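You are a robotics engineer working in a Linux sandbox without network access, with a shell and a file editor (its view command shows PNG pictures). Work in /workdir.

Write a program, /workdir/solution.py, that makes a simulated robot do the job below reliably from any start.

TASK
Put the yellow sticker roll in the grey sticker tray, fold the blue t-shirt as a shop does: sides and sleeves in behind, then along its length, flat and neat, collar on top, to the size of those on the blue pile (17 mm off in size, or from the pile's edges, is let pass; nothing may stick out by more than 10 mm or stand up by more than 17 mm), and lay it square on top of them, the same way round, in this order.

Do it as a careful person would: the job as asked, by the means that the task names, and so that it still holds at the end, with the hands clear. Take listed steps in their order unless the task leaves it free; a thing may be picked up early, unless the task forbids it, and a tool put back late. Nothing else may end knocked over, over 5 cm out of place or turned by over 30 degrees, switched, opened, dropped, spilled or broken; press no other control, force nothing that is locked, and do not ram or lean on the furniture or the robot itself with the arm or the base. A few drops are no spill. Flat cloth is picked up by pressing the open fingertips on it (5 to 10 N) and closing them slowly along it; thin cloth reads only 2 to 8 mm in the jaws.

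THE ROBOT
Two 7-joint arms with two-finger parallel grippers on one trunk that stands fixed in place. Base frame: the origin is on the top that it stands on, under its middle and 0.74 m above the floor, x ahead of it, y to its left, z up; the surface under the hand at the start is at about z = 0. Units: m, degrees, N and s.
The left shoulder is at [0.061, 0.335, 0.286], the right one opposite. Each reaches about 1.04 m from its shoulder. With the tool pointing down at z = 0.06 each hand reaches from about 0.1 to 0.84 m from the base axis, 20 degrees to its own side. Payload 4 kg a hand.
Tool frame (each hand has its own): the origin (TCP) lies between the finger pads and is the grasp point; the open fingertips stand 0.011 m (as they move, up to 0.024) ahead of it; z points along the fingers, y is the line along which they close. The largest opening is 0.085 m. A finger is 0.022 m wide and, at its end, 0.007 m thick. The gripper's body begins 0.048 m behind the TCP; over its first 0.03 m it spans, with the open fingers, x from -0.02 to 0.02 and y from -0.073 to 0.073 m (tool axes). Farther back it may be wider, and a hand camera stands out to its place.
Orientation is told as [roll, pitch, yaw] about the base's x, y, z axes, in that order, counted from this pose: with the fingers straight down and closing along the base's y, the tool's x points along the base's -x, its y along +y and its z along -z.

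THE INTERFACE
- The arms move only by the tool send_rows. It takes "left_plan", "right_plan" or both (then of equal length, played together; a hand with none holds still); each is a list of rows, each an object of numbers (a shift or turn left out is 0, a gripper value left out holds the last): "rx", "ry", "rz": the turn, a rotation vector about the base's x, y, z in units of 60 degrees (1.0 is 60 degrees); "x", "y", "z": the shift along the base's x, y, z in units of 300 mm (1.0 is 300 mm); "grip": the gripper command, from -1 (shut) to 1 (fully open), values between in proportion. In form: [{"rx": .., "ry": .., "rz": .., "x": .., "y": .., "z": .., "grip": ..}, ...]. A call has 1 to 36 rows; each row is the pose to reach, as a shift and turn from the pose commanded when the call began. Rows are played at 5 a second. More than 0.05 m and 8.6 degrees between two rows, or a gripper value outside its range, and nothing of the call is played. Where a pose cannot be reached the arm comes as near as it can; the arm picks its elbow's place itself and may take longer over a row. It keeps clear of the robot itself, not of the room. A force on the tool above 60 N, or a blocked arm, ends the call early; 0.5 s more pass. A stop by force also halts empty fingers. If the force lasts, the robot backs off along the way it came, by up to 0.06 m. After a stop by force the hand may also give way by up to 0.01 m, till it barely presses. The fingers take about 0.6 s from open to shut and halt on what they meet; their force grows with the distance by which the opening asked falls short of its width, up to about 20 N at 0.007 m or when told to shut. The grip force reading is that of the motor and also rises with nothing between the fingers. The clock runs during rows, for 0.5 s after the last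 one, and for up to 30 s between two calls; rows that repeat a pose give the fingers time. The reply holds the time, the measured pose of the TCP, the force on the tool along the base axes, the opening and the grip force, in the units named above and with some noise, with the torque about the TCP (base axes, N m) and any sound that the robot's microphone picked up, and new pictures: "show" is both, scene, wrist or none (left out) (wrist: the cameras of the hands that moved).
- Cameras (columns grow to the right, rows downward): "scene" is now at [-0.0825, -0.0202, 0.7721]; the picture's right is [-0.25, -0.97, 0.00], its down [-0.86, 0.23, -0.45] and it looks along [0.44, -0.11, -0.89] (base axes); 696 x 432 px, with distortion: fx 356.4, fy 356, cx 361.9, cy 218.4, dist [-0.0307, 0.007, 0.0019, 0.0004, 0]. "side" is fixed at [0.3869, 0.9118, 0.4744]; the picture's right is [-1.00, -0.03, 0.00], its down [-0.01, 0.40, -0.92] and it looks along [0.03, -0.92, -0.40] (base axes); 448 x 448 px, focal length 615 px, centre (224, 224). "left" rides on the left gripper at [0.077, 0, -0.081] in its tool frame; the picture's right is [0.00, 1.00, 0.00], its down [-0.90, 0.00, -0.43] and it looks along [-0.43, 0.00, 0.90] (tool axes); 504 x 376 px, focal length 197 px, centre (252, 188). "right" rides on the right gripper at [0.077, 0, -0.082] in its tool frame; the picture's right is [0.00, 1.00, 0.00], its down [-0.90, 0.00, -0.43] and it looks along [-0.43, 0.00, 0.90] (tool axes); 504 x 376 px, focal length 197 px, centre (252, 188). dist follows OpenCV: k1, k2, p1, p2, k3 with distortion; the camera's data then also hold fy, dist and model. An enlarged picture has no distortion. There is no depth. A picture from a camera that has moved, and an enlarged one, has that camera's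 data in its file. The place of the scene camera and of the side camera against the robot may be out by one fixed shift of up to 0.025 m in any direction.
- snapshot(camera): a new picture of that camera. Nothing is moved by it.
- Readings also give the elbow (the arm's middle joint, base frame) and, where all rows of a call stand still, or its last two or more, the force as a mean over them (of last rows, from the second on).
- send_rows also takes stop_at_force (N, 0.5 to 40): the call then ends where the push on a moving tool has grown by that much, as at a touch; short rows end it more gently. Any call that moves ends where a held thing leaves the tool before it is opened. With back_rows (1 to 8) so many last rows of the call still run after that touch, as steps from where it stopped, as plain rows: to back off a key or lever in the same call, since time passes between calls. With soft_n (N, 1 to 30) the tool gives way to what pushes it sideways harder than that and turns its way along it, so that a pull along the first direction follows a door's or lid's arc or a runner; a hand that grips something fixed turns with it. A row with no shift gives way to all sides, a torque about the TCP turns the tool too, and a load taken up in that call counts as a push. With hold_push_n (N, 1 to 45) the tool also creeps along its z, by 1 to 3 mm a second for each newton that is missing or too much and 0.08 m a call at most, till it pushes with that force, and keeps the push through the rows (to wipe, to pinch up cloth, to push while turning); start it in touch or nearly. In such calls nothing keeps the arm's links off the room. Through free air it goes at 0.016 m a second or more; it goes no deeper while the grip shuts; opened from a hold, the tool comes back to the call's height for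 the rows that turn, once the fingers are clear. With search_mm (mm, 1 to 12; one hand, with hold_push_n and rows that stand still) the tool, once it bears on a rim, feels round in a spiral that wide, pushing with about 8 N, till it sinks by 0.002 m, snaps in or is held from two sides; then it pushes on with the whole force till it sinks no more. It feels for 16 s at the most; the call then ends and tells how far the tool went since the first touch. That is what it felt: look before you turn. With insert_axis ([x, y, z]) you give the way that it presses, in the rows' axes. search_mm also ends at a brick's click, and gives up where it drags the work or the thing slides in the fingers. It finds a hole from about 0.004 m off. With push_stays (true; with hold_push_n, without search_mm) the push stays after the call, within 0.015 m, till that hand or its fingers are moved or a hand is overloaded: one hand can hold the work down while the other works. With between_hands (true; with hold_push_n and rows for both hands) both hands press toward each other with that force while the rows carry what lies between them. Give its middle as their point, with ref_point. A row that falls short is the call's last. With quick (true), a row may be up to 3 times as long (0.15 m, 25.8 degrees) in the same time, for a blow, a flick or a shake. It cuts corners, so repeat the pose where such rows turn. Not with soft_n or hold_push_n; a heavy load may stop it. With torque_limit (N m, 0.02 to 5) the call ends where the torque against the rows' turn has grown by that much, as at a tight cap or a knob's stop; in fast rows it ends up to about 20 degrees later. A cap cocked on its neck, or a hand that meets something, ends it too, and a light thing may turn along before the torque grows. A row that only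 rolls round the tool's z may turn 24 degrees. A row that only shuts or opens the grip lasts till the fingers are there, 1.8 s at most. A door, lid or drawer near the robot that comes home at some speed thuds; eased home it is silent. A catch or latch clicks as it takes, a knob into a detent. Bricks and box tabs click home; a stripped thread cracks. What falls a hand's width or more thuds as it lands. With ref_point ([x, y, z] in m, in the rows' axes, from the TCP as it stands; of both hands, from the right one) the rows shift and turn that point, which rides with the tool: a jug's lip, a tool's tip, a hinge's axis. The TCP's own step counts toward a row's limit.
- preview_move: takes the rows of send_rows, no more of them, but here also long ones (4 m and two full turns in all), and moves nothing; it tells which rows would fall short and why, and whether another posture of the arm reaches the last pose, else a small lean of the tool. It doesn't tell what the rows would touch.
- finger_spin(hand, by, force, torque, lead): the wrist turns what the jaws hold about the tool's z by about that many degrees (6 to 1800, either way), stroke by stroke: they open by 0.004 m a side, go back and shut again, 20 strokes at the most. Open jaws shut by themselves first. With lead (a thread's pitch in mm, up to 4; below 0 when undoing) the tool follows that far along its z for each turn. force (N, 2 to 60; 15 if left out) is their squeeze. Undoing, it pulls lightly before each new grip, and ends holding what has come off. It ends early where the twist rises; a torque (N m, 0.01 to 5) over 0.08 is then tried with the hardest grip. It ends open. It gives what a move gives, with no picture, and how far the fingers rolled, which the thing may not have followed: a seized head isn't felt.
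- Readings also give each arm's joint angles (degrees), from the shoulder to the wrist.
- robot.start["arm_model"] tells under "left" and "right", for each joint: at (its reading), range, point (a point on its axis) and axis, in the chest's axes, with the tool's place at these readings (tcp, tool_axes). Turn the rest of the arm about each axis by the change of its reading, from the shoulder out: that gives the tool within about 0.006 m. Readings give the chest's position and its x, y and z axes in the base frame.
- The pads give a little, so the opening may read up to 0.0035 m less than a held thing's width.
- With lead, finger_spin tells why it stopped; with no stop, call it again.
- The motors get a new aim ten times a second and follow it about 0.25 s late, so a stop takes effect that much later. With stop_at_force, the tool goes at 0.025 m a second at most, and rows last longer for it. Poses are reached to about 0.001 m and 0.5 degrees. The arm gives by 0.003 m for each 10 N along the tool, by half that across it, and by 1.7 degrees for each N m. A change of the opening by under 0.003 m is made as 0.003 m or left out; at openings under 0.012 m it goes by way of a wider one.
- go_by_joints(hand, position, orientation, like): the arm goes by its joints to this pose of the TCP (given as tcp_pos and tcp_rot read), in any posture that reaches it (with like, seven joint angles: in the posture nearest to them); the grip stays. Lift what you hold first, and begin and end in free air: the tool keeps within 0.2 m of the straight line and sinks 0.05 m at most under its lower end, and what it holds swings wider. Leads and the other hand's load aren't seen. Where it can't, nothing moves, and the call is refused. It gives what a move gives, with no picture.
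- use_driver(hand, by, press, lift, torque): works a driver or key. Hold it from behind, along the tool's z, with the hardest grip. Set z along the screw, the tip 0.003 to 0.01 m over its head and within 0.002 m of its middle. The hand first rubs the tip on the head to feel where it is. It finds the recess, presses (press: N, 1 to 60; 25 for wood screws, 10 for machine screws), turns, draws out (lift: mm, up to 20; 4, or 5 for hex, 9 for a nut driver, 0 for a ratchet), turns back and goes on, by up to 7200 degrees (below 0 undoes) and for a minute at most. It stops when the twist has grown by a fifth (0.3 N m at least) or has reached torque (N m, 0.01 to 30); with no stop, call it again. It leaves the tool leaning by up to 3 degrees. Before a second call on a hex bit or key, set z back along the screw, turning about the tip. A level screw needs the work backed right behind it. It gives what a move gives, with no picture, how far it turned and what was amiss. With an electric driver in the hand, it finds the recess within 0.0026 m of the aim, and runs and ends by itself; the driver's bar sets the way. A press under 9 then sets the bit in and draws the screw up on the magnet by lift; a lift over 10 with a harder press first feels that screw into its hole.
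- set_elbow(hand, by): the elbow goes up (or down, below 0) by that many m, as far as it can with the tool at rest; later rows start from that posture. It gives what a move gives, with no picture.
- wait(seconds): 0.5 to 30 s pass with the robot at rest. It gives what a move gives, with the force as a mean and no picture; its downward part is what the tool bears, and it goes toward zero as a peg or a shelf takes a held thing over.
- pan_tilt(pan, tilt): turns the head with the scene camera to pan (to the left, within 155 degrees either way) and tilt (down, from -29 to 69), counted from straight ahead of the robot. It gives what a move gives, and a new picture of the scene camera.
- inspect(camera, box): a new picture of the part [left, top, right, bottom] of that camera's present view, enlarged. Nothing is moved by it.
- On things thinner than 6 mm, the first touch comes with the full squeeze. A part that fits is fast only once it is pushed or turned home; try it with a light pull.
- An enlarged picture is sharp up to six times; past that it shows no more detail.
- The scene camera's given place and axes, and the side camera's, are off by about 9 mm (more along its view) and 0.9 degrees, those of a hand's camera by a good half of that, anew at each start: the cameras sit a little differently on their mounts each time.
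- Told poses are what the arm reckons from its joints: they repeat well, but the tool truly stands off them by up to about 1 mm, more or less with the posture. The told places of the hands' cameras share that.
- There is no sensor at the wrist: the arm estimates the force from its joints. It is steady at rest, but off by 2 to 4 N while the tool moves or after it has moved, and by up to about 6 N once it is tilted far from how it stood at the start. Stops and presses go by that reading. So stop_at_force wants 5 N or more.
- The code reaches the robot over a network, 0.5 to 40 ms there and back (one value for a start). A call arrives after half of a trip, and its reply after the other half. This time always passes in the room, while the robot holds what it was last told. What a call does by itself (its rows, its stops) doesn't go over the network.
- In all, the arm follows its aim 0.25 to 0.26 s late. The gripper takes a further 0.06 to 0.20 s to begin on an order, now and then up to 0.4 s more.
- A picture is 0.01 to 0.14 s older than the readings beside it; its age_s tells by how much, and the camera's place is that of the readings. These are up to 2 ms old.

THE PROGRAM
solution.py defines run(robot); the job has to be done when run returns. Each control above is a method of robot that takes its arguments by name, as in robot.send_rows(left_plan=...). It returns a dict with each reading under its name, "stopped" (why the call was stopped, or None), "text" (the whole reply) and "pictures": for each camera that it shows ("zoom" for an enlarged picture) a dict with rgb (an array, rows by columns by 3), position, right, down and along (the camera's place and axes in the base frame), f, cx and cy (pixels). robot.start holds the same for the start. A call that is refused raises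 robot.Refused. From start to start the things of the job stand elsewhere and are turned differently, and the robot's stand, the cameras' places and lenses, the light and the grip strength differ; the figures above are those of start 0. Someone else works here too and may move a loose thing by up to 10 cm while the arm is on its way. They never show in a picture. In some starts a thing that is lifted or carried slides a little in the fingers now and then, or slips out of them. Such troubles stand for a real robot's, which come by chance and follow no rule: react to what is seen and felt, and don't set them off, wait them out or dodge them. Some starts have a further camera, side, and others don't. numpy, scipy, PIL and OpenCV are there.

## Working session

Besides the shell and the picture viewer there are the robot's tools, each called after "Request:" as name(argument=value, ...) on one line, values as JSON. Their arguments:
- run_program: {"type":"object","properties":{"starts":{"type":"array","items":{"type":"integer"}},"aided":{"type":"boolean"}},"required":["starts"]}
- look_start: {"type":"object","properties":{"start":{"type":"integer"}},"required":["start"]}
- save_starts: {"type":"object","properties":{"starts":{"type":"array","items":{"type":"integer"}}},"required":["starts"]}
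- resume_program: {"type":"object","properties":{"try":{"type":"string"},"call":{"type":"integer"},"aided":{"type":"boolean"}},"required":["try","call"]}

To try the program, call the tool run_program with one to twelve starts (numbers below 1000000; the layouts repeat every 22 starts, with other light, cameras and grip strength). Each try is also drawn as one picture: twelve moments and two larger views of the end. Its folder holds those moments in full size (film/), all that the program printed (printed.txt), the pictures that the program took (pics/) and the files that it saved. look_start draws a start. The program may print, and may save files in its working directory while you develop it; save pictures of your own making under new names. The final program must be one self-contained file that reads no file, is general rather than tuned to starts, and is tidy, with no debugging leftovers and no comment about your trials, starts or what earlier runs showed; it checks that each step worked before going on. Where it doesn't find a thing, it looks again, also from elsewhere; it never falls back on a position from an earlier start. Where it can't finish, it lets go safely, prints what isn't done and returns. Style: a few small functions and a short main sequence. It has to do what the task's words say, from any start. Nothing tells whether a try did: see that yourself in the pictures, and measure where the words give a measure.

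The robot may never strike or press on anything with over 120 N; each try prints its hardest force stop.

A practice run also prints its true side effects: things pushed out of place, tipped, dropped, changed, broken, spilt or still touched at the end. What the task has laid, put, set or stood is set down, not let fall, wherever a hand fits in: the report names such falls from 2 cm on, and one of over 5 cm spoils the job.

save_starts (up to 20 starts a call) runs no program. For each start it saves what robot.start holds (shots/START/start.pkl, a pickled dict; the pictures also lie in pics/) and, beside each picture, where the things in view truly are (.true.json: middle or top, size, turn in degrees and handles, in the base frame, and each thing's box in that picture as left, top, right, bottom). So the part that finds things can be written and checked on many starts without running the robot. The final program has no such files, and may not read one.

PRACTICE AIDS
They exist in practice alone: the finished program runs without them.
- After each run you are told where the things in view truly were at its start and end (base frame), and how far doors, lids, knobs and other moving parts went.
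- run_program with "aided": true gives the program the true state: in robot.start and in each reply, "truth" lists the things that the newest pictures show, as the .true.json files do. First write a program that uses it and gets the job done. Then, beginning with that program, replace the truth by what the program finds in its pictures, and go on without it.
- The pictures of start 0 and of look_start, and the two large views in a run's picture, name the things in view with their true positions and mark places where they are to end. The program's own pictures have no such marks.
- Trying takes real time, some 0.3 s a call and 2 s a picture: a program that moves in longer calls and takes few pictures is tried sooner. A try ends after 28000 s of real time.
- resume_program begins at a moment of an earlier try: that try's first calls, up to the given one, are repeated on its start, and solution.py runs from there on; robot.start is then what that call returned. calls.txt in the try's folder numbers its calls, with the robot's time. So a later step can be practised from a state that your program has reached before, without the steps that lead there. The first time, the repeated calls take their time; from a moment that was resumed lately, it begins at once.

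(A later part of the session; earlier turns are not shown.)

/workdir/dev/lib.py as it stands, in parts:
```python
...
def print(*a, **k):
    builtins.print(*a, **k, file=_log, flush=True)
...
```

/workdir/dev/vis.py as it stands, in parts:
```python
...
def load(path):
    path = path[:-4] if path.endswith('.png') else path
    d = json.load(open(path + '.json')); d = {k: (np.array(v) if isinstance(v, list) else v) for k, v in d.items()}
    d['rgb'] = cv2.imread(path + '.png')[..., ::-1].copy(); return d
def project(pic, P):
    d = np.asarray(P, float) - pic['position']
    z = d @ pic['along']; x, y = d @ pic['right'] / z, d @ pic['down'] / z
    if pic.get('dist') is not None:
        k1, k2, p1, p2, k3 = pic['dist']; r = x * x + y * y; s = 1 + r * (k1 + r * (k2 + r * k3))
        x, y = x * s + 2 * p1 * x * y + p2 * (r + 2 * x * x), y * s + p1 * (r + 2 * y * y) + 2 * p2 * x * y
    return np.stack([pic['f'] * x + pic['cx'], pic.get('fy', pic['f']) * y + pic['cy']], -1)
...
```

Request:
run_program(starts=[22,23,24,26,28,29,32,33], aided=true)

```text
start 22: the program ran to its end; ended at 47 s after 17 calls; force stops 0; side effects: none; picture: runs/016_start22/film.png
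truly, at the start (base frame, m): yellow sticker roll middle [0.539, 0.253, 0.054], turned 94.0 degrees; day tray top [0.266, 0.289, 0.004], turned 103.0 degrees; blue t-shirt middle [0.389, -0.1, 0.002], its own corners (two of the hem, then the upper outer ends) [[0.62, 0.067, 0.002], [0.621, -0.266, 0.002], [0.274, -0.352, 0.003], [0.274, 0.153, 0.003]], the middle of its top edge [0.186, -0.1, 0.002], 100% lying open; folded blue t-shirt middle [0.513, 0.246, 0.031], turned 95.0 degrees; folded blue t-shirt middle [0.511, 0.251, 0.01], turned 93.0 degrees; grey sticker tray middle [0.266, 0.289, 0.011], turned 103.0 degrees; pliers middle [0.27, 0.588, 0.068], turned 170.0 degrees
truly, at the end (base frame, m): yellow sticker roll middle [0.266, 0.289, 0.016], turned 93.0 degrees; day tray top [0.266, 0.289, 0.004], turned 103.0 degrees; blue t-shirt middle [0.389, -0.1, 0.002], its own corners (two of the hem, then the upper outer ends) [[0.62, 0.067, 0.002], [0.621, -0.266, 0.002], [0.274, -0.352, 0.003], [0.274, 0.153, 0.003]], the middle of its top edge [0.186, -0.1, 0.002], 100% lying open; folded blue t-shirt middle [0.513, 0.246, 0.031], turned 95.0 degrees; folded blue t-shirt middle [0.511, 0.251, 0.01], turned 93.0 degrees; grey sticker tray middle [0.266, 0.289, 0.011], turned 103.0 degrees
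36

start 23: the program ran to its end; ended at 46 s after 17 calls; force stops 0; side effects: yellow sticker roll was let fall 5 cm into its place; picture: runs/016_start23/film.png
truly, at the start (base frame, m): yellow sticker roll middle [0.475, 0.289, 0.054], turned 96.0 degrees; day tray top [0.227, 0.338, 0.004], turned 99.0 degrees; blue t-shirt middle [0.372, -0.134, 0.002], its own corners (two of the hem, then the upper outer ends) [[0.596, 0.042, 0.002], [0.61, -0.29, 0.002], [0.268, -0.391, 0.003], [0.246, 0.113, 0.003]], the middle of its top edge [0.169, -0.143, 0.002], 100% lying open; folded blue t-shirt middle [0.449, 0.281, 0.031], turned 98.0 degrees; folded blue t-shirt middle [0.447, 0.285, 0.01], turned 95.0 degrees; pliers middle [0.22, 0.588, 0.068], turned 170.0 degrees; grey sticker tray middle [0.227, 0.338, 0.011], turned 99.0 degrees; steel parts dish middle [0.24, 0.74, 0.081], turned 90.0 degrees
truly, at the end (base frame, m): yellow sticker roll middle [0.471, 0.279, 0.054], turned 101.0 degrees; day tray top [0.227, 0.338, 0.004], turned 99.0 degrees; blue t-shirt middle [0.372, -0.134, 0.002], its own corners (two of the hem, then the upper outer ends) [[0.596, 0.042, 0.002], [0.61, -0.29, 0.002], [0.268, -0.391, 0.003], [0.246, 0.113, 0.003]], the middle of its top edge [0.169, -0.143, 0.002], 100% lying open; folded blue t-shirt middle [0.449, 0.281, 0.031], turned 98.0 degrees; folded blue t-shirt middle [0.447, 0.285, 0.01], turned 95.0 degrees; grey sticker tray middle [0.227, 0.338, 0.011], turned 99.0 degrees
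34

start 24: the program ran to its end; ended at 47 s after 17 calls; force stops 0; side effects: none; picture: runs/016_start24/film.png
truly, at the start (base frame, m): yellow sticker roll middle [0.531, 0.292, 0.054], turned 93.0 degrees; day tray top [0.185, 0.23, 0.004], turned 97.0 degrees; blue t-shirt middle [0.363, -0.133, 0.002], its own corners (two of the hem, then the upper outer ends) [[0.591, 0.038, 0.002], [0.598, -0.295, 0.002], [0.253, -0.388, 0.003], [0.243, 0.117, 0.003]], the middle of its top edge [0.16, -0.137, 0.002], 100% lying open; folded blue t-shirt middle [0.505, 0.286, 0.031], turned 94.0 degrees; folded blue t-shirt middle [0.503, 0.292, 0.01], turned 91.0 degrees; pliers middle [0.27, 0.588, 0.068], turned 170.0 degrees
truly, at the end (base frame, m): yellow sticker roll middle [0.186, 0.229, 0.016], turned 58.0 degrees; day tray top [0.185, 0.23, 0.004], turned 97.0 degrees; blue t-shirt middle [0.363, -0.133, 0.002], its own corners (two of the hem, then the upper outer ends) [[0.591, 0.038, 0.002], [0.598, -0.295, 0.002], [0.253, -0.388, 0.003], [0.243, 0.117, 0.003]], the middle of its top edge [0.16, -0.137, 0.002], 100% lying open; folded blue t-shirt middle [0.505, 0.286, 0.031], turned 94.0 degrees; folded blue t-shirt middle [0.503, 0.292, 0.01], turned 91.0 degrees; grey sticker tray middle [0.185, 0.23, 0.011], turned 97.0 degrees
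36

start 26: the program ran to its end; ended at 45 s after 17 calls; force stops 0; side effects: none; picture: runs/016_start26/film.png
truly, at the start (base frame, m): yellow sticker roll middle [0.495, 0.292, 0.054], turned 88.0 degrees; day tray top [0.207, 0.333, 0.004], turned 68.0 degrees; blue t-shirt middle [0.342, -0.145, 0.002], its own corners (two of the hem, then the upper outer ends) [[0.573, 0.022, 0.002], [0.574, -0.311, 0.002], [0.228, -0.397, 0.003], [0.227, 0.107, 0.003]], the middle of its top edge [0.139, -0.145, 0.002], 100% lying open; folded blue t-shirt middle [0.469, 0.288, 0.031], turned 89.0 degrees; folded blue t-shirt middle [0.47, 0.298, 0.01], turned 87.0 degrees; pliers middle [0.22, 0.588, 0.068], turned 170.0 degrees; grey sticker tray middle [0.207, 0.333, 0.011], turned 68.0 degrees; steel parts dish middle [0.24, 0.74, 0.081], turned 90.0 degrees
truly, at the end (base frame, m): yellow sticker roll middle [0.207, 0.333, 0.016], turned 99.0 degrees; day tray top [0.207, 0.333, 0.004], turned 68.0 degrees; blue t-shirt middle [0.342, -0.145, 0.002], its own corners (two of the hem, then the upper outer ends) [[0.573, 0.022, 0.002], [0.574, -0.311, 0.002], [0.228, -0.397, 0.003], [0.227, 0.107, 0.003]], the middle of its top edge [0.139, -0.145, 0.002], 100% lying open; folded blue t-shirt middle [0.469, 0.288, 0.031], turned 89.0 degrees; folded blue t-shirt middle [0.47, 0.298, 0.01], turned 87.0 degrees; grey sticker tray middle [0.207, 0.333, 0.011], turned 68.0 degrees
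36

start 28: the program ran to its end; ended at 45 s after 17 calls; force stops 0; side effects: none; picture: runs/016_start28/film.png
truly, at the start (base frame, m): yellow sticker roll middle [0.493, 0.213, 0.054], turned 91.0 degrees; day tray top [0.238, 0.244, 0.004], turned 76.0 degrees; blue t-shirt middle [0.313, -0.141, 0.002], its own corners (two of the hem, then the upper outer ends) [[0.528, 0.046, 0.002], [0.559, -0.285, 0.002], [0.221, -0.402, 0.003], [0.176, 0.1, 0.003]], the middle of its top edge [0.111, -0.159, 0.002], 100% lying open; folded blue t-shirt middle [0.467, 0.208, 0.031], turned 92.0 degrees; folded blue t-shirt middle [0.468, 0.216, 0.01], turned 89.0 degrees; grey sticker tray middle [0.238, 0.244, 0.011], turned 76.0 degrees
truly, at the end (base frame, m): yellow sticker roll middle [0.238, 0.244, 0.016], turned 80.0 degrees; day tray top [0.238, 0.244, 0.004], turned 76.0 degrees; blue t-shirt middle [0.313, -0.141, 0.002], its own corners (two of the hem, then the upper outer ends) [[0.528, 0.046, 0.002], [0.559, -0.285, 0.002], [0.221, -0.402, 0.003], [0.176, 0.1, 0.003]], the middle of its top edge [0.111, -0.159, 0.002], 100% lying open; folded blue t-shirt middle [0.467, 0.208, 0.031], turned 92.0 degrees; folded blue t-shirt middle [0.468, 0.216, 0.01], turned 89.0 degrees; grey sticker tray middle [0.238, 0.244, 0.011], turned 76.0 degrees
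38

start 29: the program ran to its end; ended at 46 s after 17 calls; force stops 0; side effects: none; picture: runs/016_start29/film.png
truly, at the start (base frame, m): yellow sticker roll middle [0.52, 0.193, 0.054], turned 79.0 degrees; day tray top [0.176, 0.225, 0.004], turned 82.0 degrees; blue t-shirt middle [0.38, -0.191, 0.002], its own corners (two of the hem, then the upper outer ends) [[0.629, -0.051, 0.002], [0.592, -0.382, 0.002], [0.238, -0.429, 0.003], [0.294, 0.072, 0.003]], the middle of its top edge [0.178, -0.169, 0.002], 100% lying open; folded blue t-shirt middle [0.493, 0.193, 0.031], turned 80.0 degrees; folded blue t-shirt middle [0.496, 0.205, 0.01], turned 77.0 degrees; pliers middle [0.27, 0.538, 0.068], turned 170.0 degrees; grey sticker tray middle [0.176, 0.225, 0.011], turned 82.0 degrees
truly, at the end (base frame, m): yellow sticker roll middle [0.175, 0.226, 0.016], turned 53.0 degrees; day tray top [0.176, 0.225, 0.004], turned 82.0 degrees; blue t-shirt middle [0.38, -0.191, 0.002], its own corners (two of the hem, then the upper outer ends) [[0.629, -0.051, 0.002], [0.592, -0.382, 0.002], [0.238, -0.429, 0.003], [0.294, 0.072, 0.003]], the middle of its top edge [0.178, -0.169, 0.002], 100% lying open; folded blue t-shirt middle [0.493, 0.193, 0.031], turned 80.0 degrees; folded blue t-shirt middle [0.496, 0.205, 0.01], turned 77.0 degrees; grey sticker tray middle [0.176, 0.225, 0.011], turned 82.0 degrees
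38

start 32: the program ran to its end; ended at 46 s after 17 calls; force stops 0; side effects: none; picture: runs/016_start32/film.png
truly, at the start (base frame, m): yellow sticker roll middle [0.542, 0.221, 0.054], turned 88.0 degrees; day tray top [0.245, 0.208, 0.004], turned 88.0 degrees; blue t-shirt middle [0.331, -0.171, 0.002], its own corners (two of the hem, then the upper outer ends) [[0.559, 0.0, 0.002], [0.566, -0.333, 0.002], [0.221, -0.426, 0.003], [0.211, 0.079, 0.003]], the middle of its top edge [0.128, -0.175, 0.002], 100% lying open; folded blue t-shirt middle [0.516, 0.216, 0.031], turned 90.0 degrees; folded blue t-shirt middle [0.517, 0.226, 0.01], turned 87.0 degrees; grey sticker tray middle [0.245, 0.208, 0.011], turned 88.0 degrees; pliers middle [0.27, 0.538, 0.068], turned 170.0 degrees
truly, at the end (base frame, m): yellow sticker roll middle [0.245, 0.207, 0.016], turned 68.0 degrees; day tray top [0.245, 0.208, 0.004], turned 88.0 degrees; blue t-shirt middle [0.331, -0.171, 0.002], its own corners (two of the hem, then the upper outer ends) [[0.559, 0.0, 0.002], [0.566, -0.333, 0.002], [0.221, -0.426, 0.003], [0.211, 0.079, 0.003]], the middle of its top edge [0.128, -0.175, 0.002], 100% lying open; folded blue t-shirt middle [0.516, 0.216, 0.031], turned 90.0 degrees; folded blue t-shirt middle [0.517, 0.226, 0.01], turned 87.0 degrees; grey sticker tray middle [0.245, 0.208, 0.011], turned 88.0 degrees
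40

start 33: the program ran to its end; ended at 46 s after 17 calls; force stops 0; side effects: none; picture: runs/016_start33/film.png
truly, at the start (base frame, m): yellow sticker roll middle [0.522, 0.201, 0.054], turned 97.0 degrees; day tray top [0.216, 0.253, 0.004], turned 69.0 degrees; blue t-shirt middle [0.406, -0.174, 0.002], its own corners (two of the hem, then the upper outer ends) [[0.636, -0.006, 0.002], [0.639, -0.339, 0.002], [0.293, -0.427, 0.003], [0.289, 0.078, 0.003]], the middle of its top edge [0.203, -0.175, 0.002], 100% lying open; folded blue t-shirt middle [0.497, 0.193, 0.031], turned 98.0 degrees; folded blue t-shirt middle [0.495, 0.196, 0.01], turned 95.0 degrees; grey sticker tray middle [0.216, 0.253, 0.011], turned 69.0 degrees
truly, at the end (base frame, m): yellow sticker roll middle [0.216, 0.253, 0.016], turned 85.0 degrees; day tray top [0.216, 0.253, 0.004], turned 69.0 degrees; blue t-shirt middle [0.406, -0.174, 0.002], its own corners (two of the hem, then the upper outer ends) [[0.636, -0.006, 0.002], [0.639, -0.339, 0.002], [0.293, -0.427, 0.003], [0.289, 0.078, 0.003]], the middle of its top edge [0.203, -0.175, 0.002], 100% lying open; folded blue t-shirt middle [0.497, 0.193, 0.031], turned 98.0 degrees; folded blue t-shirt middle [0.495, 0.196, 0.01], turned 95.0 degrees; grey sticker tray middle [0.216, 0.253, 0.011], turned 69.0 degrees
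38
```

```bash
cd /workdir; cut -c1-400 runs/016_start23/log.txt; sed -n 7,13p runs/016_start23/calls.txt; ls runs/016_start23 runs/016_start23/pics | tr '\n' ' '; python3 - <<'EOF'
import pickle,cv2,numpy as np
r=[]
for k,tags in ((23,[('v0','left'),('v0','right'),('v1','left'),('v1','right')]),(23,[('hover','left'),('overtray','left'),('tray','left'),('pile','left')]),(29,[('v0','left'),('v2','right'),('overtray','left'),('pile','left')])):
    r.append(np.hstack([pickle.load(open(f'runs/016_start{k}/{t}.pkl','rb'))['pictures'][h]['rgb'][...,::-1] for t,h in tags]))
cv2.imwrite('pics/m.png',cv2.resize(np.vstack(r),None,fx=0.85,fy=0.85,interpolation=cv2.INTER_AREA))
EOF
```

```text
   J [13.4, 9.2, -4.1, 90.2, 0.7, 80.6, -17.6] [0.126, 0.3199, 0.7011] [23.5, 12.7, -3.4, 86.0, 0.5, 81.4, -27.0] [0.146, -0.2981, 0.696]
   J [22.8, 7.2, 2.4, 92.7, -0.2, 80.0, -110.6] [0.111, 0.3141, 0.703] [30.1, 5.9, 5.7, 94.1, -0.6, 80.0, -114.4] [0.1011, -0.3131, 0.7041]
   J [19.5, 13.7, -10.5, 85.0, 2.3, 81.5, -30.1] [0.155, 0.3021, 0.6951] [20.8, 9.1, -11.8, 90.7, 2.0, 80.4, 57.5] [0.1228, -0.3119, 0.7009]
roll | t=32.6 | l p=[0.4804, 0.2884, 0.0659] r=[0.0, -27.4, 174.3] F=[0.6, -1.6, 3.0] w=0.0508 g=21.0 | r p=[0.4208, -0.1992, 0.2999] r=[0.4, -0.1, -179.9] F=[-1.7, 0.7, -0.7] w=0.0852 g=0.2
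   J [1.5, 51.8, -7.4, 79.7, 5.1, 76.2, -4.2] [0.3899, 0.3269, 0.5471] [21.2, 11.4, 1.5, 95.0, 0.0, 73.9, -19.6] [0.14, -0.305, 0.6982]
  STOP stopped in row 2 (left hand): the held thing left the tool; the commanded pose is now the measured one 0.0006 ["left joints allow a turn about the tool's z of: [220.0, -220.0]", 'stopped in row 2 (left hand): the held thing left the tool; the commanded pose is now the measured one']
put | t=37.4 | l p=[0.232, 0.3383, 0.0293] r=[0.0, -27.5, -177.2] F=[0.6, -0.6, 3.3] w=0.0304 g=0.0 | r p=[0.4207, -0.1992, 0.3] r=[0.4, -0.1, -179.9] F=[-1.9, 0.5, -0.6] w=0.0852 g=0.1
   J [-6.1, 38.9, -4.2, 131.7, 4.0, 37.0, -4.4] [0.3222, 0.363, 0.6141] [21.2, 11.4, 1.5, 95.0, 0.0, 73.8, -19.6] [0.14, -0.305, 0.6982]
34
7 28.2 s send_rows
8 30.1 s send_rows
9 31.1 s send_rows
10 32.6 s send_rows
11 33.8 s send_rows
12 35.9 s send_rows
13 37.4 s send_rows
runs/016_start23: calls.txt film film.png hover.pkl log.txt overtray.pkl pics pile.pkl printed.txt solution.py tray.pkl truth.pkl v0.pkl v1.pkl v2.pkl  runs/016_start23/pics: 000_left.json 000_left.png 000_right.json 000_right.png 000_scene.json 000_scene.png 000_side.json 000_side.png 005_left.json 005_left.png 005_right.json 005_right.png 006_left.json 006_left.png 006_right.json 006_right.png 009_left.json 009_left.png 009_right.json 009_right.png 012_left.json 012_left.png 017_left.json 017_left.png 022_left.json 022_left.png 023_left.json 023_left.png 
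```

View /workdir/pics/m.png

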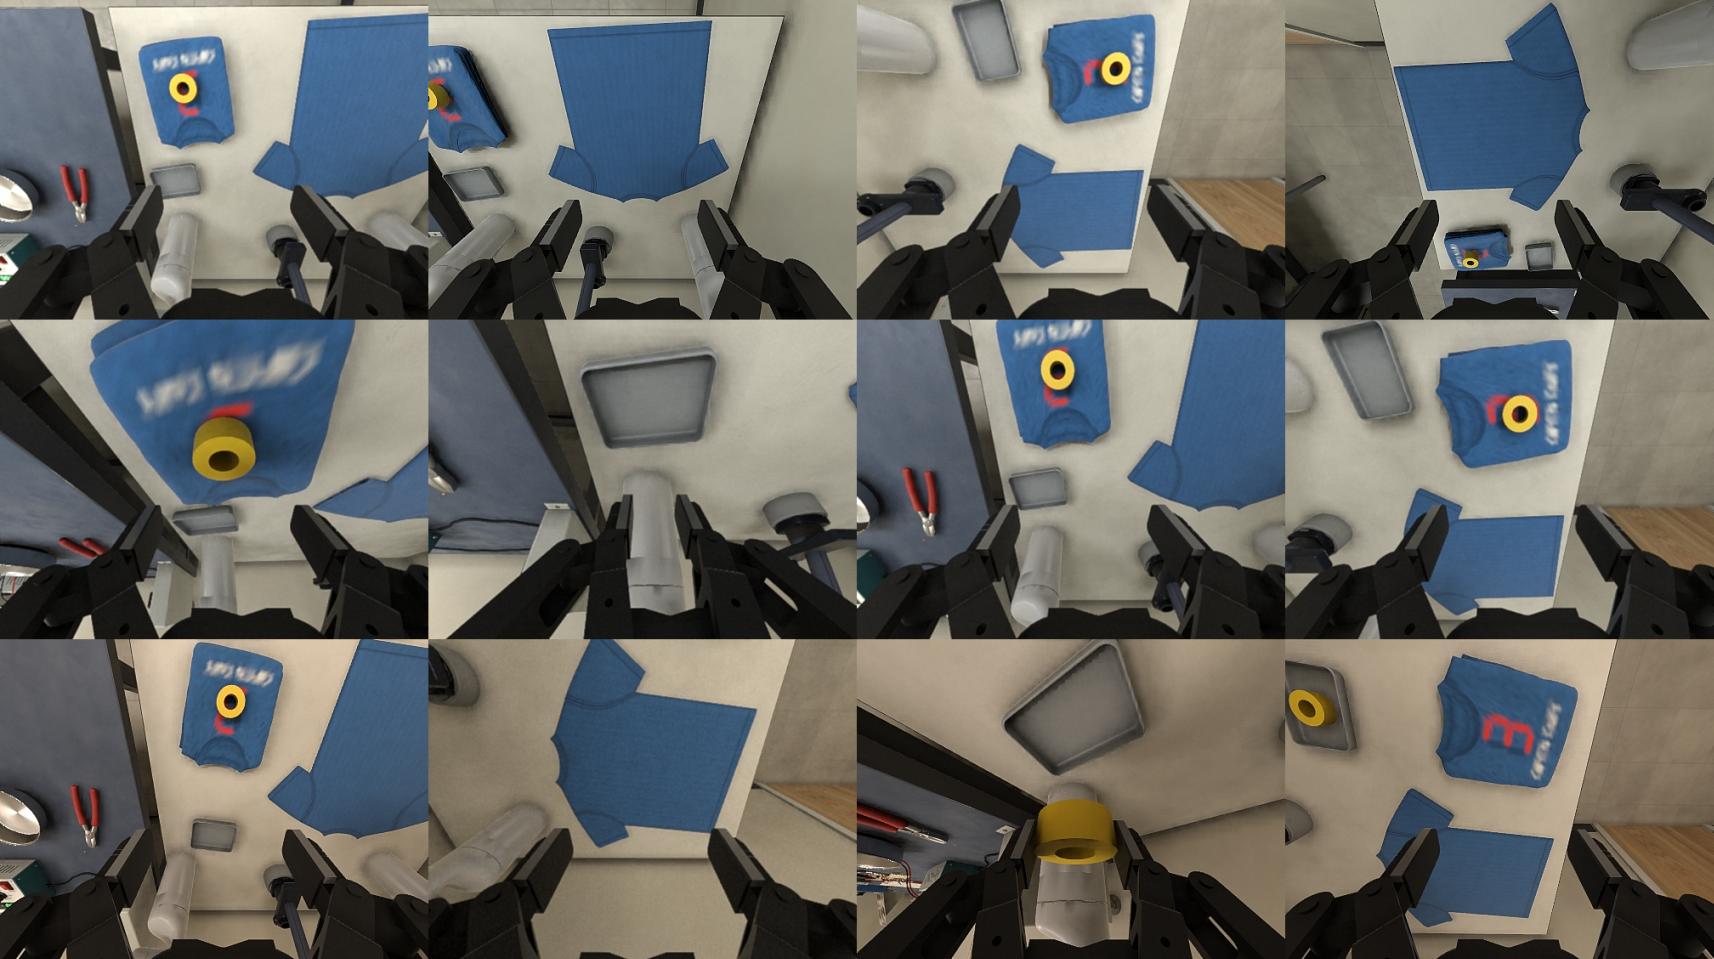

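```bash
cd /workdir; cat > dev/data.py <<'EOF'
import pickle, numpy as np, cv2
STARTS=[22,23,24,26,28,29,32,33]
def view(k,t,h='left'): return pickle.load(open(f'/workdir/runs/016_start{k}/{t}.pkl','rb'))['pictures'][h]
def truth(k):
    T=pickle.load(open(f'/workdir/runs/016_start{k}/truth.pkl','rb')); g=lambda n:[t for t in T if t['name']==n]
    s=g('blue t-shirt')[0]; c=np.array(s['own_corners'])[:,:2]; n=np.array(s['neck'][:2]); u=(c[0]+c[1])/2-n
    p=max(g('folded blue t-shirt'),key=lambda t:t['centre'][2]); tr=g('day tray')[0]
    return dict(shirt=np.array([*n,np.arctan2(u[1],u[0])]),pile=np.array([*p['centre'][:2],np.radians(p['yaw']-90)]),roll=np.array(g('yellow sticker roll')[0]['centre']),tray=np.array([*tr['top'][:2],np.radians(tr['yaw'])]))
EOF
python3 - <<'EOF'
import sys; sys.path.insert(0,'/workdir/dev')
from data import *; from vis import project
p=view(22,'v0'); print({k:v for k,v in p.items() if k!='rgb'})
def col(p,P):
    q=project(p,P).astype(int); return np.median(p['rgb'][q[1]-2:q[1]+3,q[0]-2:q[0]+3].reshape(-1,3),0)
for k in STARTS:
    T=truth(k); s=''
    for t in ('v0','v1'):
        p=view(k,t)
        for nm,P in (('shirt',[0.4,-0.06,0]),('tab',[0.4,0.088,0]),('tray',[*T['tray'][:2],0]),('nb',[0.45,0.6,0.06]),('roll',T['roll']+[0,0.019,0.012])):
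            if t=='v1' and nm in('nb','shirt'): continue
            c=col(p,P); s+=' %s %s %.2f'%(nm,c.astype(int),(c[2]-c[0])/(c[2]+c[0]))
    print(k,s)
EOF
```

```text
{'position': array([0.4967, 0.2198, 0.4209]), 'right': array([-0.0013, -1.    , -0.0026]), 'down': array([-0.9001, -0.    ,  0.4357]), 'along': array([-0.4356,  0.003 , -0.9002]), 'f': 196.9, 'cx': 252.0, 'cy': 188.0, 'age_s': 0.048}
22  shirt [ 67  96 122] 0.29 tab [211 190 159] -0.14 tray [142 132 119] -0.09 nb [90 91 94] 0.02 roll [254 200  76] -0.54 tab [240 215 182] -0.14 tray [159 149 133] -0.09 roll [255 234  96] -0.45
23  shirt [ 66 102 144] 0.37 tab [213 208 189] -0.06 tray [142 145 143] 0.00 nb [104 114 130] 0.11 roll [114 120 123] 0.04 tab [214 209 191] -0.06 tray [152 155 153] 0.00 roll [255 229  95] -0.46
24  shirt [ 57  89 124] 0.37 tab [190 181 162] -0.08 tray [106 105 101] -0.02 nb [80 86 98] 0.10 roll [237 197  73] -0.53 tab [186 177 159] -0.08 tray [114 113 109] -0.02 roll [55 37  6] -0.80
26  shirt [ 73 106 141] 0.32 tab [226 210 183] -0.11 tray [141 136 128] -0.05 nb [ 96  99 106] 0.05 roll [195 165  67] -0.49 tab [222 206 179] -0.11 tray [144 139 131] -0.05 roll [255 228 103] -0.42
28  shirt [ 53  80 109] 0.35 tab [152 140 120] -0.12 tray [106 102  95] -0.05 nb [75 78 85] 0.06 roll [223 180  56] -0.60 tab [147 136 116] -0.12 tray [104 101  94] -0.05 roll [155 125  54] -0.48
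29  shirt [ 62  90 118] 0.31 tab [174 158 134] -0.13 tray [115 109  99] -0.07 nb [85 86 93] 0.04 roll [245 195  64] -0.59 tab [154 139 119] -0.13 tray [101  95  87] -0.07 roll [209 166  58] -0.57
32  shirt [48 70 90] 0.30 tab [161 146 120] -0.15 tray [97 91 80] -0.10 nb [71 73 75] 0.03 roll [205 163  53] -0.59 tab [177 160 132] -0.15 tray [115 109  96] -0.09 roll [223 177  63] -0.56
33  shirt [ 54  85 123] 0.39 tab [148 144 130] -0.06 tray [109 111 110] 0.00 nb [ 81  90 103] 0.12 roll [222 188  68] -0.53 tab [165 163 146] -0.06 tray [127 129 128] 0.00 roll [248 213  85] -0.49
```

```bash
cd /workdir; cat > dev/a_head.py <<'EOF'
"""Put the sticker roll in its tray, fold the t-shirt, and lay it on the pile.

The shirt lies face down, collar towards the robot.  Both hands fold its sides in and bring the hem up to the
collar.  One hand spins that packet half round on the table.  Both then take it by the collar end, where nothing
can fall open, and lay it over onto the pile, so that it ends face up with the collar towards the robot.

A place on a level is (x, y, angle).  A shirt's own axes are u, from the neck to the hem, and v, to the left of u.
"""
import cv2
import numpy as np
from scipy.optimize import least_squares
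from scipy.spatial.transform import Rotation


def mirrored(left_half):
    """The whole outline of a thing that is alike on both sides of its u axis."""
    half = np.array(left_half)
    return np.vstack([half, half[::-1] * (1, -1)])


HEM, HALF_WIDTH, FOLDED_HALF_WIDTH, FOLDED_LENGTH = 0.434, 0.167, 0.0945, 0.229
COLLAR = [(0.0, 0.008), (-0.003, 0.028), (-0.008, 0.042), (-0.016, 0.054), (-0.005, 0.064), (0.008, FOLDED_HALF_WIDTH)]
FOLD = FOLDED_LENGTH - 0.016
OPEN_SHIRT = mirrored(COLLAR + [(0.027, 0.14), (0.098, 0.257), (0.188, 0.204), (0.17, HALF_WIDTH), (HEM, HALF_WIDTH)])
STRIP = mirrored(COLLAR + [(HEM, FOLDED_HALF_WIDTH)])
HALF_FOLDED = np.vstack([STRIP[:len(STRIP) // 2], OPEN_SHIRT[len(OPEN_SHIRT) // 2:]])
PACKET = mirrored(COLLAR + [(FOLD, FOLDED_HALF_WIDTH)])
TRAY = mirrored([(-0.065, 0.05), (0.065, 0.05)])
TRAY_RIM, TRAY_FLOOR, ROLL_HEIGHT, CLOTH = 0.022, 0.004, 0.024, 0.003


class Trouble(Exception):
    """A step did not go as it should."""


def to_base(place, points):
    c, s = np.cos(place[2]), np.sin(place[2])
    return np.asarray(points) @ [[c, s], [-s, c]] + place[:2]


def to_own(place, points):
    c, s = np.cos(place[2]), np.sin(place[2])
    return (np.asarray(points) - place[:2]) @ [[c, -s], [s, c]]


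def outside(shape, points):
    """How far each point lies outside the outline (below 0 within it)."""
    sides = np.roll(shape, -1, axis=0) - shape
    rel = np.reshape(points, (-1, 1, 2)) - shape
    along = np.clip((rel * sides).sum(2) / (sides ** 2).sum(1), 0, 1)
    distance = np.linalg.norm(rel - along[..., None] * sides, axis=2).min(1)
    spans = (rel[..., 1] < 0) != (rel[..., 1] < sides[:, 1])
    crosses = spans & (rel[..., 0] < sides[:, 0] * rel[..., 1] / (sides[:, 1] + 1e-12))
    return np.where(crosses.sum(1) % 2, -distance, distance)


EOF
cat > dev/b_see.py <<'EOF'
# ---------------------------------------------------------------- seeing

CELL = 0.003
MAP_CORNER = np.array([-0.1, -0.7])
MAP_CELLS = MAP_CORNER + CELL * np.mgrid[:330, :430].transpose(1, 2, 0)


class View:
    """A picture from a hand's camera; `error` is the shift and turn by which that camera sits off its told place."""

    def __init__(self, picture, error=np.zeros(6)):
        self.picture = picture
        self.centre = np.array([picture["cx"], picture["cy"]]) - 0.5
        self.correct(error)
        rgb = np.log(cv2.GaussianBlur(picture["rgb"].astype(np.float32), (0, 0), 0.6) + 4)
        red = rgb[..., 0]
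        table = np.median(rgb[(red >= np.percentile(red, 70)) & (red <= np.percentile(red, 95))], axis=0)
        rgb -= table
        self.light, self.blue = rgb[..., 1], rgb[..., 2] - rgb[..., 0]
        self.yellow = rgb[..., 1] - rgb[..., 2]

    def correct(self, error):
        axes = np.array([self.picture[name] for name in ("right", "down", "along")]).T
        self.place = self.picture["position"] + axes @ error[:3]
        self.axes = axes @ Rotation.from_rotvec(error[3:]).as_matrix()

    def to_level(self, pixels, z):
        flat = (np.reshape(pixels, (-1, 2)) - self.centre) / self.picture["f"]
        rays = np.c_[flat, np.ones(len(flat))] @ self.axes.T
        return self.place[:2] + rays[:, :2] * (z - self.place[2]) / np.minimum(rays[:, 2:], -1e-3)

    def to_pixels(self, points, z):
        rays = (np.concatenate([points, np.full_like(points[..., :1], z)], axis=-1) - self.place) @ self.axes
        return self.centre + self.picture["f"] * rays[..., :2] / np.maximum(rays[..., 2:], 1e-3)

    def sample(self, image, points, z):
        """The image's values at a 2-d array of points on a level; 0 where they are out of view."""
        return cv2.remap(image.astype(np.float32), self.to_pixels(points, z).astype(np.float32), None, cv2.INTER_LINEAR)

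    def cloth_edge(self, place, shape, z):
        """The pixels round the patch of blue cloth that covers most of the shape at this place."""
        mask = cv2.resize(self.blue, None, fx=3, fy=3, interpolation=cv2.INTER_LINEAR) > 0.42
        _, patches = cv2.connectedComponents(mask.astype(np.uint8))
        corners = np.round(self.to_pixels(to_base(place, shape), z) * 3 + 1).clip(-9999, 9999).astype(np.int32)
        covered = patches[cv2.fillPoly(np.zeros(mask.shape, np.uint8), [corners], 1) > 0]
        if not covered.any():
            return np.zeros((0, 2))
        patch = (patches == np.bincount(covered[covered > 0]).argmax()).astype(np.uint8)
        edge = (cv2.findContours(patch, cv2.RETR_EXTERNAL, cv2.CHAIN_APPROX_NONE)[0][0][::6, 0] - 1) / 3
        return edge[((edge > 1) & (edge < np.array(self.blue.shape[::-1]) - 2)).all(1)]


def best_match(evidence, shape, angles, rim):
    """The place on the map where the evidence is highest within the shape and lowest just round it, and its score."""
    middle = (shape.min(0) + shape.max(0)) / 2
    half = int((np.linalg.norm(shape - middle, axis=1).max() + rim) / CELL) + 1
    padded = cv2.copyMakeBorder(evidence, half, half, half, half, cv2.BORDER_CONSTANT, value=0)
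    disc = cv2.getStructuringElement(cv2.MORPH_ELLIPSE, (2 * int(rim / CELL) + 1,) * 2)
    best = (-np.inf, None)
    for angle in np.radians(angles):
        corners = (to_base([0, 0, angle], shape - middle) / CELL + half)[:, ::-1]
        within = cv2.fillPoly(np.zeros((2 * half + 1,) * 2, np.float32), [np.int32(corners * 16)], 1, shift=4)
        around = cv2.dilate(within, disc) - within
        scores = cv2.matchTemplate(padded, within / within.sum() - around / around.sum(), cv2.TM_CCORR)
        _, score, _, (column, row) = cv2.minMaxLoc(scores)
        if score > best[0]:
            best = (score, np.array([*to_base([*MAP_CELLS[row, column], angle], -middle), angle]))
    return best


def fit(misfit, guess):
    return least_squares(misfit, guess, loss="cauchy", f_scale=0.002, x_scale=0.01, max_nfev=40).x


def find_cloth(view, shape, z=CLOTH, facing=0):
    """The place of blue cloth of this shape, and its seen edge in its own axes; None if there is none."""
    score, place = best_match(view.sample(view.blue > 0.5, MAP_CELLS, z), shape, facing + np.arange(-40, 41, 4), 0.03)
    edge = view.to_level(view.cloth_edge(place, shape, z), z)
    if score < 0.55 or len(edge) < 50:
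        return None
    place = fit(lambda p: outside(shape, to_own(p, edge)), place)
    return place, to_own(place, edge)


def calibrate(views, shirt):
    """The errors of the hands' cameras under which all their views of the open shirt agree."""
    edges = [(hand, view, view.cloth_edge(shirt, OPEN_SHIRT, CLOTH)[::2]) for hand, view in views]

    def misfit(x):
        parts = [x[3:] * 0.3]
        for hand, view, edge in edges:
            view.correct(x[3:9] if hand == "left" else x[9:])
            parts.append(outside(OPEN_SHIRT, to_own(x[:3], view.to_level(edge, CLOTH))))
        return np.concatenate(parts)

    x = least_squares(misfit, np.r_[shirt, np.zeros(12)], loss="soft_l1", f_scale=0.003, x_scale=0.01, max_nfev=15).x
    x = fit(misfit, x)
    return {"left": x[3:9], "right": x[9:]}, x[:3], np.median(abs(misfit(x)))


EOF
cat > dev/t1.py <<'EOF'
import sys,time; sys.path.insert(0,'/workdir/dev')
from data import *
exec(open('/workdir/dev/a_head.py').read()+open('/workdir/dev/b_see.py').read())
np.set_printoptions(precision=1,suppress=True,linewidth=200)
E={}; pts=[]
U=np.array([1000,1000,57.3])
for k in STARTS:
    T=truth(k); t=time.time()
    p,_=find_cloth(View(view(k,'v0','right')),OPEN_SHIRT); t1=time.time()-t
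    s=''
    for tags in (('v0','v1'),('v0','v1','v2')):
        vs=[(h,View(view(k,t,h))) for t in tags for h in ('left','right')]
        t=time.time(); err,pl,res=calibrate(vs,p)
        s+=' | %s res %.2f L %s R %s %.1fs'%((pl-T['shirt'])*U,res*1000,err['left']*[1000,1000,1000,57,57,57],err['right']*[1000,1000,1000,57,57,57],time.time()-t) if len(tags)==3 else ' | %s'%((pl-T['shirt'])*U)
    print(k,(p-T['shirt'])*U,'%.1fs'%t1,s); E[k]=err
    for h,v in vs:
        if h=='right': pts.append(to_own(pl,v.to_level(v.cloth_edge(pl,OPEN_SHIRT,CLOTH),CLOTH)))
pickle.dump(E,open('/workdir/dev/err.pkl','wb'))
im=np.full((1000,1100,3),255,np.uint8); P=lambda q:np.int32((np.asarray(q)*[1,1]+[0.03,0.275])[...,::-1]*2000)
for q in P(np.vstack(pts)):
    if 0<=q[0]<1100 and 0<=q[1]<1000: im[q[1],q[0]]=(0,0,0)
cv2.polylines(im,[P(OPEN_SHIRT)],True,(0,0,255),1); cv2.imwrite('/workdir/pics/m.png',im)
EOF
python3 dev/t1.py
```

```text
22 [-1.5 10.  -0.3] 0.2s  | [-0.3  0.3  0. ] | [-0.6 -1.   0.3] res 1.01 L [-7.7 -0.8 -2.8 -0.4  0.7  0.6] R [ 8.5  1.2 -5.6 -0.   0.1 -0.9] 0.5s
23 [-7.7  5.4 -0.1] 0.2s  | [ 0.6  1.3 -0.1] | [0.5 0.  0.2] res 1.02 L [-15.2  -1.5   8.1  -0.6   0.6   0.2] R [ 3.  -6.5 -6.2 -0.1  0.1 -0.4] 0.7s
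24 [-9.3 -0.7  0.9] 0.2s  | [ 2.2 -1.   0.1] | [ 2.1 -1.1  0.1] res 0.89 L [-1.4  4.9 -0.2 -0.4  0.1  0.4] R [  0.4   1.  -18.7   0.1  -0.3  -0. ] 0.8s
26 [-9.6 -5.5 -0.6] 0.2s  | [ 1.8 -1.7  0.3] | [ 1.7 -2.3  0.4] res 1.03 L [-1.6 -6.4  4.4 -0.9  0.9  0. ] R [ -2.7  -4.7 -15.6  -0.1   0.1  -0.3] 0.5s
28 [-1.4 -4.5 -0.6] 0.2s  | [ 0.4 -1.4  0.2] | [ 0.  -2.8  0.4] res 1.18 L [-5.8 -5.1 18.4 -0.9  0.5  0.6] R [-4.  -2.3 -3.6 -0.3  0.1 -0.9] 0.6s
29 [11.9 -0.8 -0. ] 0.2s  | [ 0.6  0.2 -0.2] | [ 0.2  0.1 -0.2] res 1.05 L [-0.4 -1.9  3.1 -0.6 -0.2 -0.2] R [-1.   3.5  9.1 -0.4  0.2  0.2] 0.5s
32 [ 4.2 -7.3  0.1] 0.2s  | [-0.3 -1.6  0.1] | [-0.4 -1.9  0.2] res 1.00 L [-4.5 -4.4 -8.1 -0.7  0.6  0.2] R [-3.4  3.4 -7.1 -0.7  0.   0.2] 0.7s
33 [2.5 4.1 0.2] 0.2s  | [ 0.7 -0.7 -0.4] | [ 1.3 -0.7 -0.3] res 1.14 L [-2.6 -6.  -2.7 -0.7  0.4  0.6] R [ 2.6  0.3 -1.3 -0.1  0.2  0.7] 0.6s
```

View /workdir/pics/m.png

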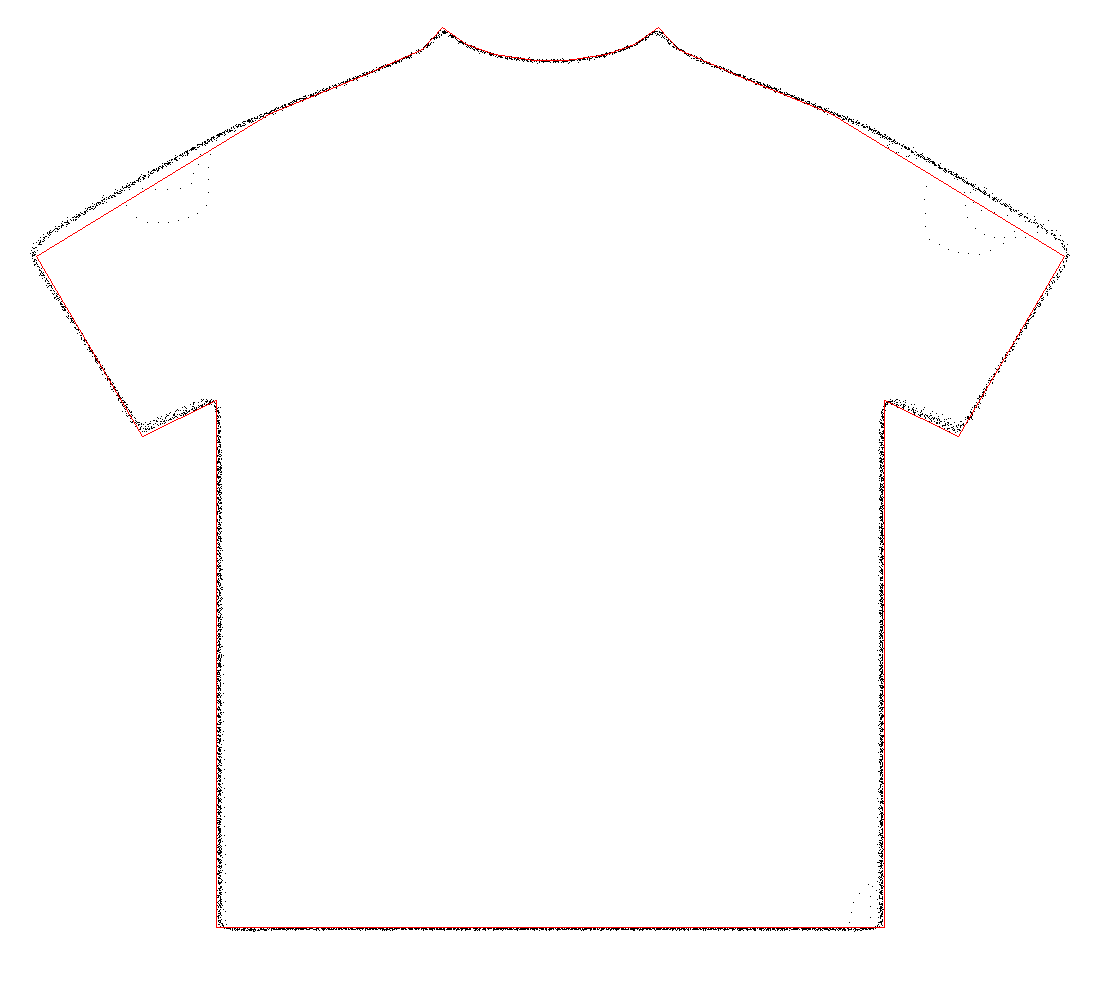

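```bash
cd /workdir; cat > dev/t2.py <<'EOF'
import sys,time; sys.path.insert(0,'/workdir/dev')
from data import *
exec(open('/workdir/dev/a_head.py').read()+open('/workdir/dev/b_see.py').read())
np.set_printoptions(precision=1,suppress=True,linewidth=200)
U=np.array([1000,1000,57.3])
half=np.array(COLLAR+[(0.026,0.14),(0.052,0.192),(0.091,0.259),(0.186,0.205),(0.168,0.166),(0.434,0.166)])
VS={k:[(h,View(view(k,t,h))) for t in ('v0','v1','v2') for h in ('left','right')] for k in STARTS}
for it in range(4):
    OPEN_SHIRT=mirrored(half); pts=[]; E={}; D=[]
    for k in STARTS:
        for h,v in VS[k]: v.correct(np.zeros(6))
        T=truth(k); err,pl,res=calibrate(VS[k],T['shirt']); E[k]=err; D.append((pl-T['shirt'])*U)
        if it==3: print(k,D[-1],'res %.2f'%(res*1000),err['left']*[1000,1000,1000,57,57,57],err['right']*[1000,1000,1000,57,57,57])
        for h,v in VS[k]:
            if h=='right': pts.append(to_own(pl,v.to_level(v.cloth_edge(pl,OPEN_SHIRT,CLOTH),CLOTH)))
    pts=np.vstack(pts)[::3]; h0=half.copy()
    x=least_squares(lambda x:np.r_[outside(mirrored(x.reshape(-1,2)),pts),(x-h0.ravel())*0.5],half.ravel(),loss='cauchy',f_scale=0.002,x_scale=0.01,max_nfev=10).x
    half=x.reshape(-1,2); half[:,0]-=half[0,0]; half*=np.sqrt(0.434/half[-1,0]*0.1665/half[-1,1])
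    print(it,np.mean(D,0),np.mean([e[h] for e in E.values() for h in e],0)*1000)
print((half*1000).tolist().__repr__() if 0 else np.round(half*1000,1).tolist())
pickle.dump(E,open('/workdir/dev/err.pkl','wb'))
im=np.full((640,1100,3),255,np.uint8)
for j,t in enumerate(('v0','pile')):
  for k in STARTS:
    v=View(view(k,t),E[k]['left']); T=truth(k)
    e=to_own(T['pile'],v.to_level(v.cloth_edge(T['pile'],PACKET-[0.1,0],0.04),0.038))
    P=lambda q:np.int32((np.asarray(q)+[0.15,0.135+0.27*j])[...,::-1]*2000)
    for q in P(e): cv2.circle(im,tuple(map(int,q)),1,(0,0,0),-1)
  cv2.polylines(im,[P(PACKET-[0.0985,0])],True,(0,0,255),1)
cv2.imwrite('/workdir/pics/m.png',im)
EOF
python3 dev/t2.py
```

```text
0 [ 0.9 -0.7  0. ] [-1.4 -0.  -2.6 -5.2  2.2  2.3]
1 [ 0.3 -1.   0.1] [-2.2 -0.5 -3.9 -6.   3.1  2.5]
2 [ 0.2 -1.1  0.1] [-2.2 -0.6 -3.9 -6.1  3.2  2.5]
22 [-0.8  0.1  0.1] res 0.41 [-6.   2.9 -6.  -0.   0.4  0.6] [ 6.2  0.9 -7.4 -0.2  0.2 -0.5]
23 [0.2 1.  0. ] res 0.42 [-13.9   1.1   3.6  -0.3   0.2   0.4] [ 1.2 -6.3 -7.8 -0.1  0.2 -0.1]
24 [ 1.7 -1.5  0.2] res 0.37 [-0.5  3.4 -3.  -0.6 -0.1  0.4] [ -0.1   1.2 -20.4   0.1  -0.2  -0.1]
26 [ 1.3 -2.3  0.4] res 0.48 [-1.  -4.9  2.  -0.8  0.7  0.1] [ -3.3  -3.6 -17.2   0.    0.2  -0.3]
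28 [-0.6 -1.7  0.2] res 0.49 [-4.5 -6.9 15.1 -1.   0.1  0.8] [-4.2 -0.8 -5.1 -0.2  0.  -0.6]
29 [-0.3 -0.6 -0.1] res 0.35 [-3.4  0.6  2.3 -0.4  0.1 -0.1] [ 0.5  3.5  7.6 -0.5  0.1 -0. ]
32 [-1.  -2.4  0.2] res 0.50 [ -3.3  -2.6 -11.5  -0.5   0.4   0.3] [-1.8  4.6 -8.4 -0.6 -0.1  0.1]
33 [ 1.2 -1.2 -0.1] res 0.39 [-4.1 -2.5 -3.8 -0.4  0.5  0.6] [ 3.   0.4 -2.6 -0.2  0.2  0.6]
3 [ 0.2 -1.1  0.1] [-2.2 -0.6 -3.9 -6.1  3.2  2.5]
[[0.0, 9.2], [-2.7, 27.5], [-8.1, 42.5], [-15.0, 53.3], [-3.3, 67.9], [7.4, 95.2], [31.9, 155.9], [52.2, 194.5], [93.7, 263.0], [185.3, 205.7], [169.2, 166.4], [435.6, 165.9]]
```

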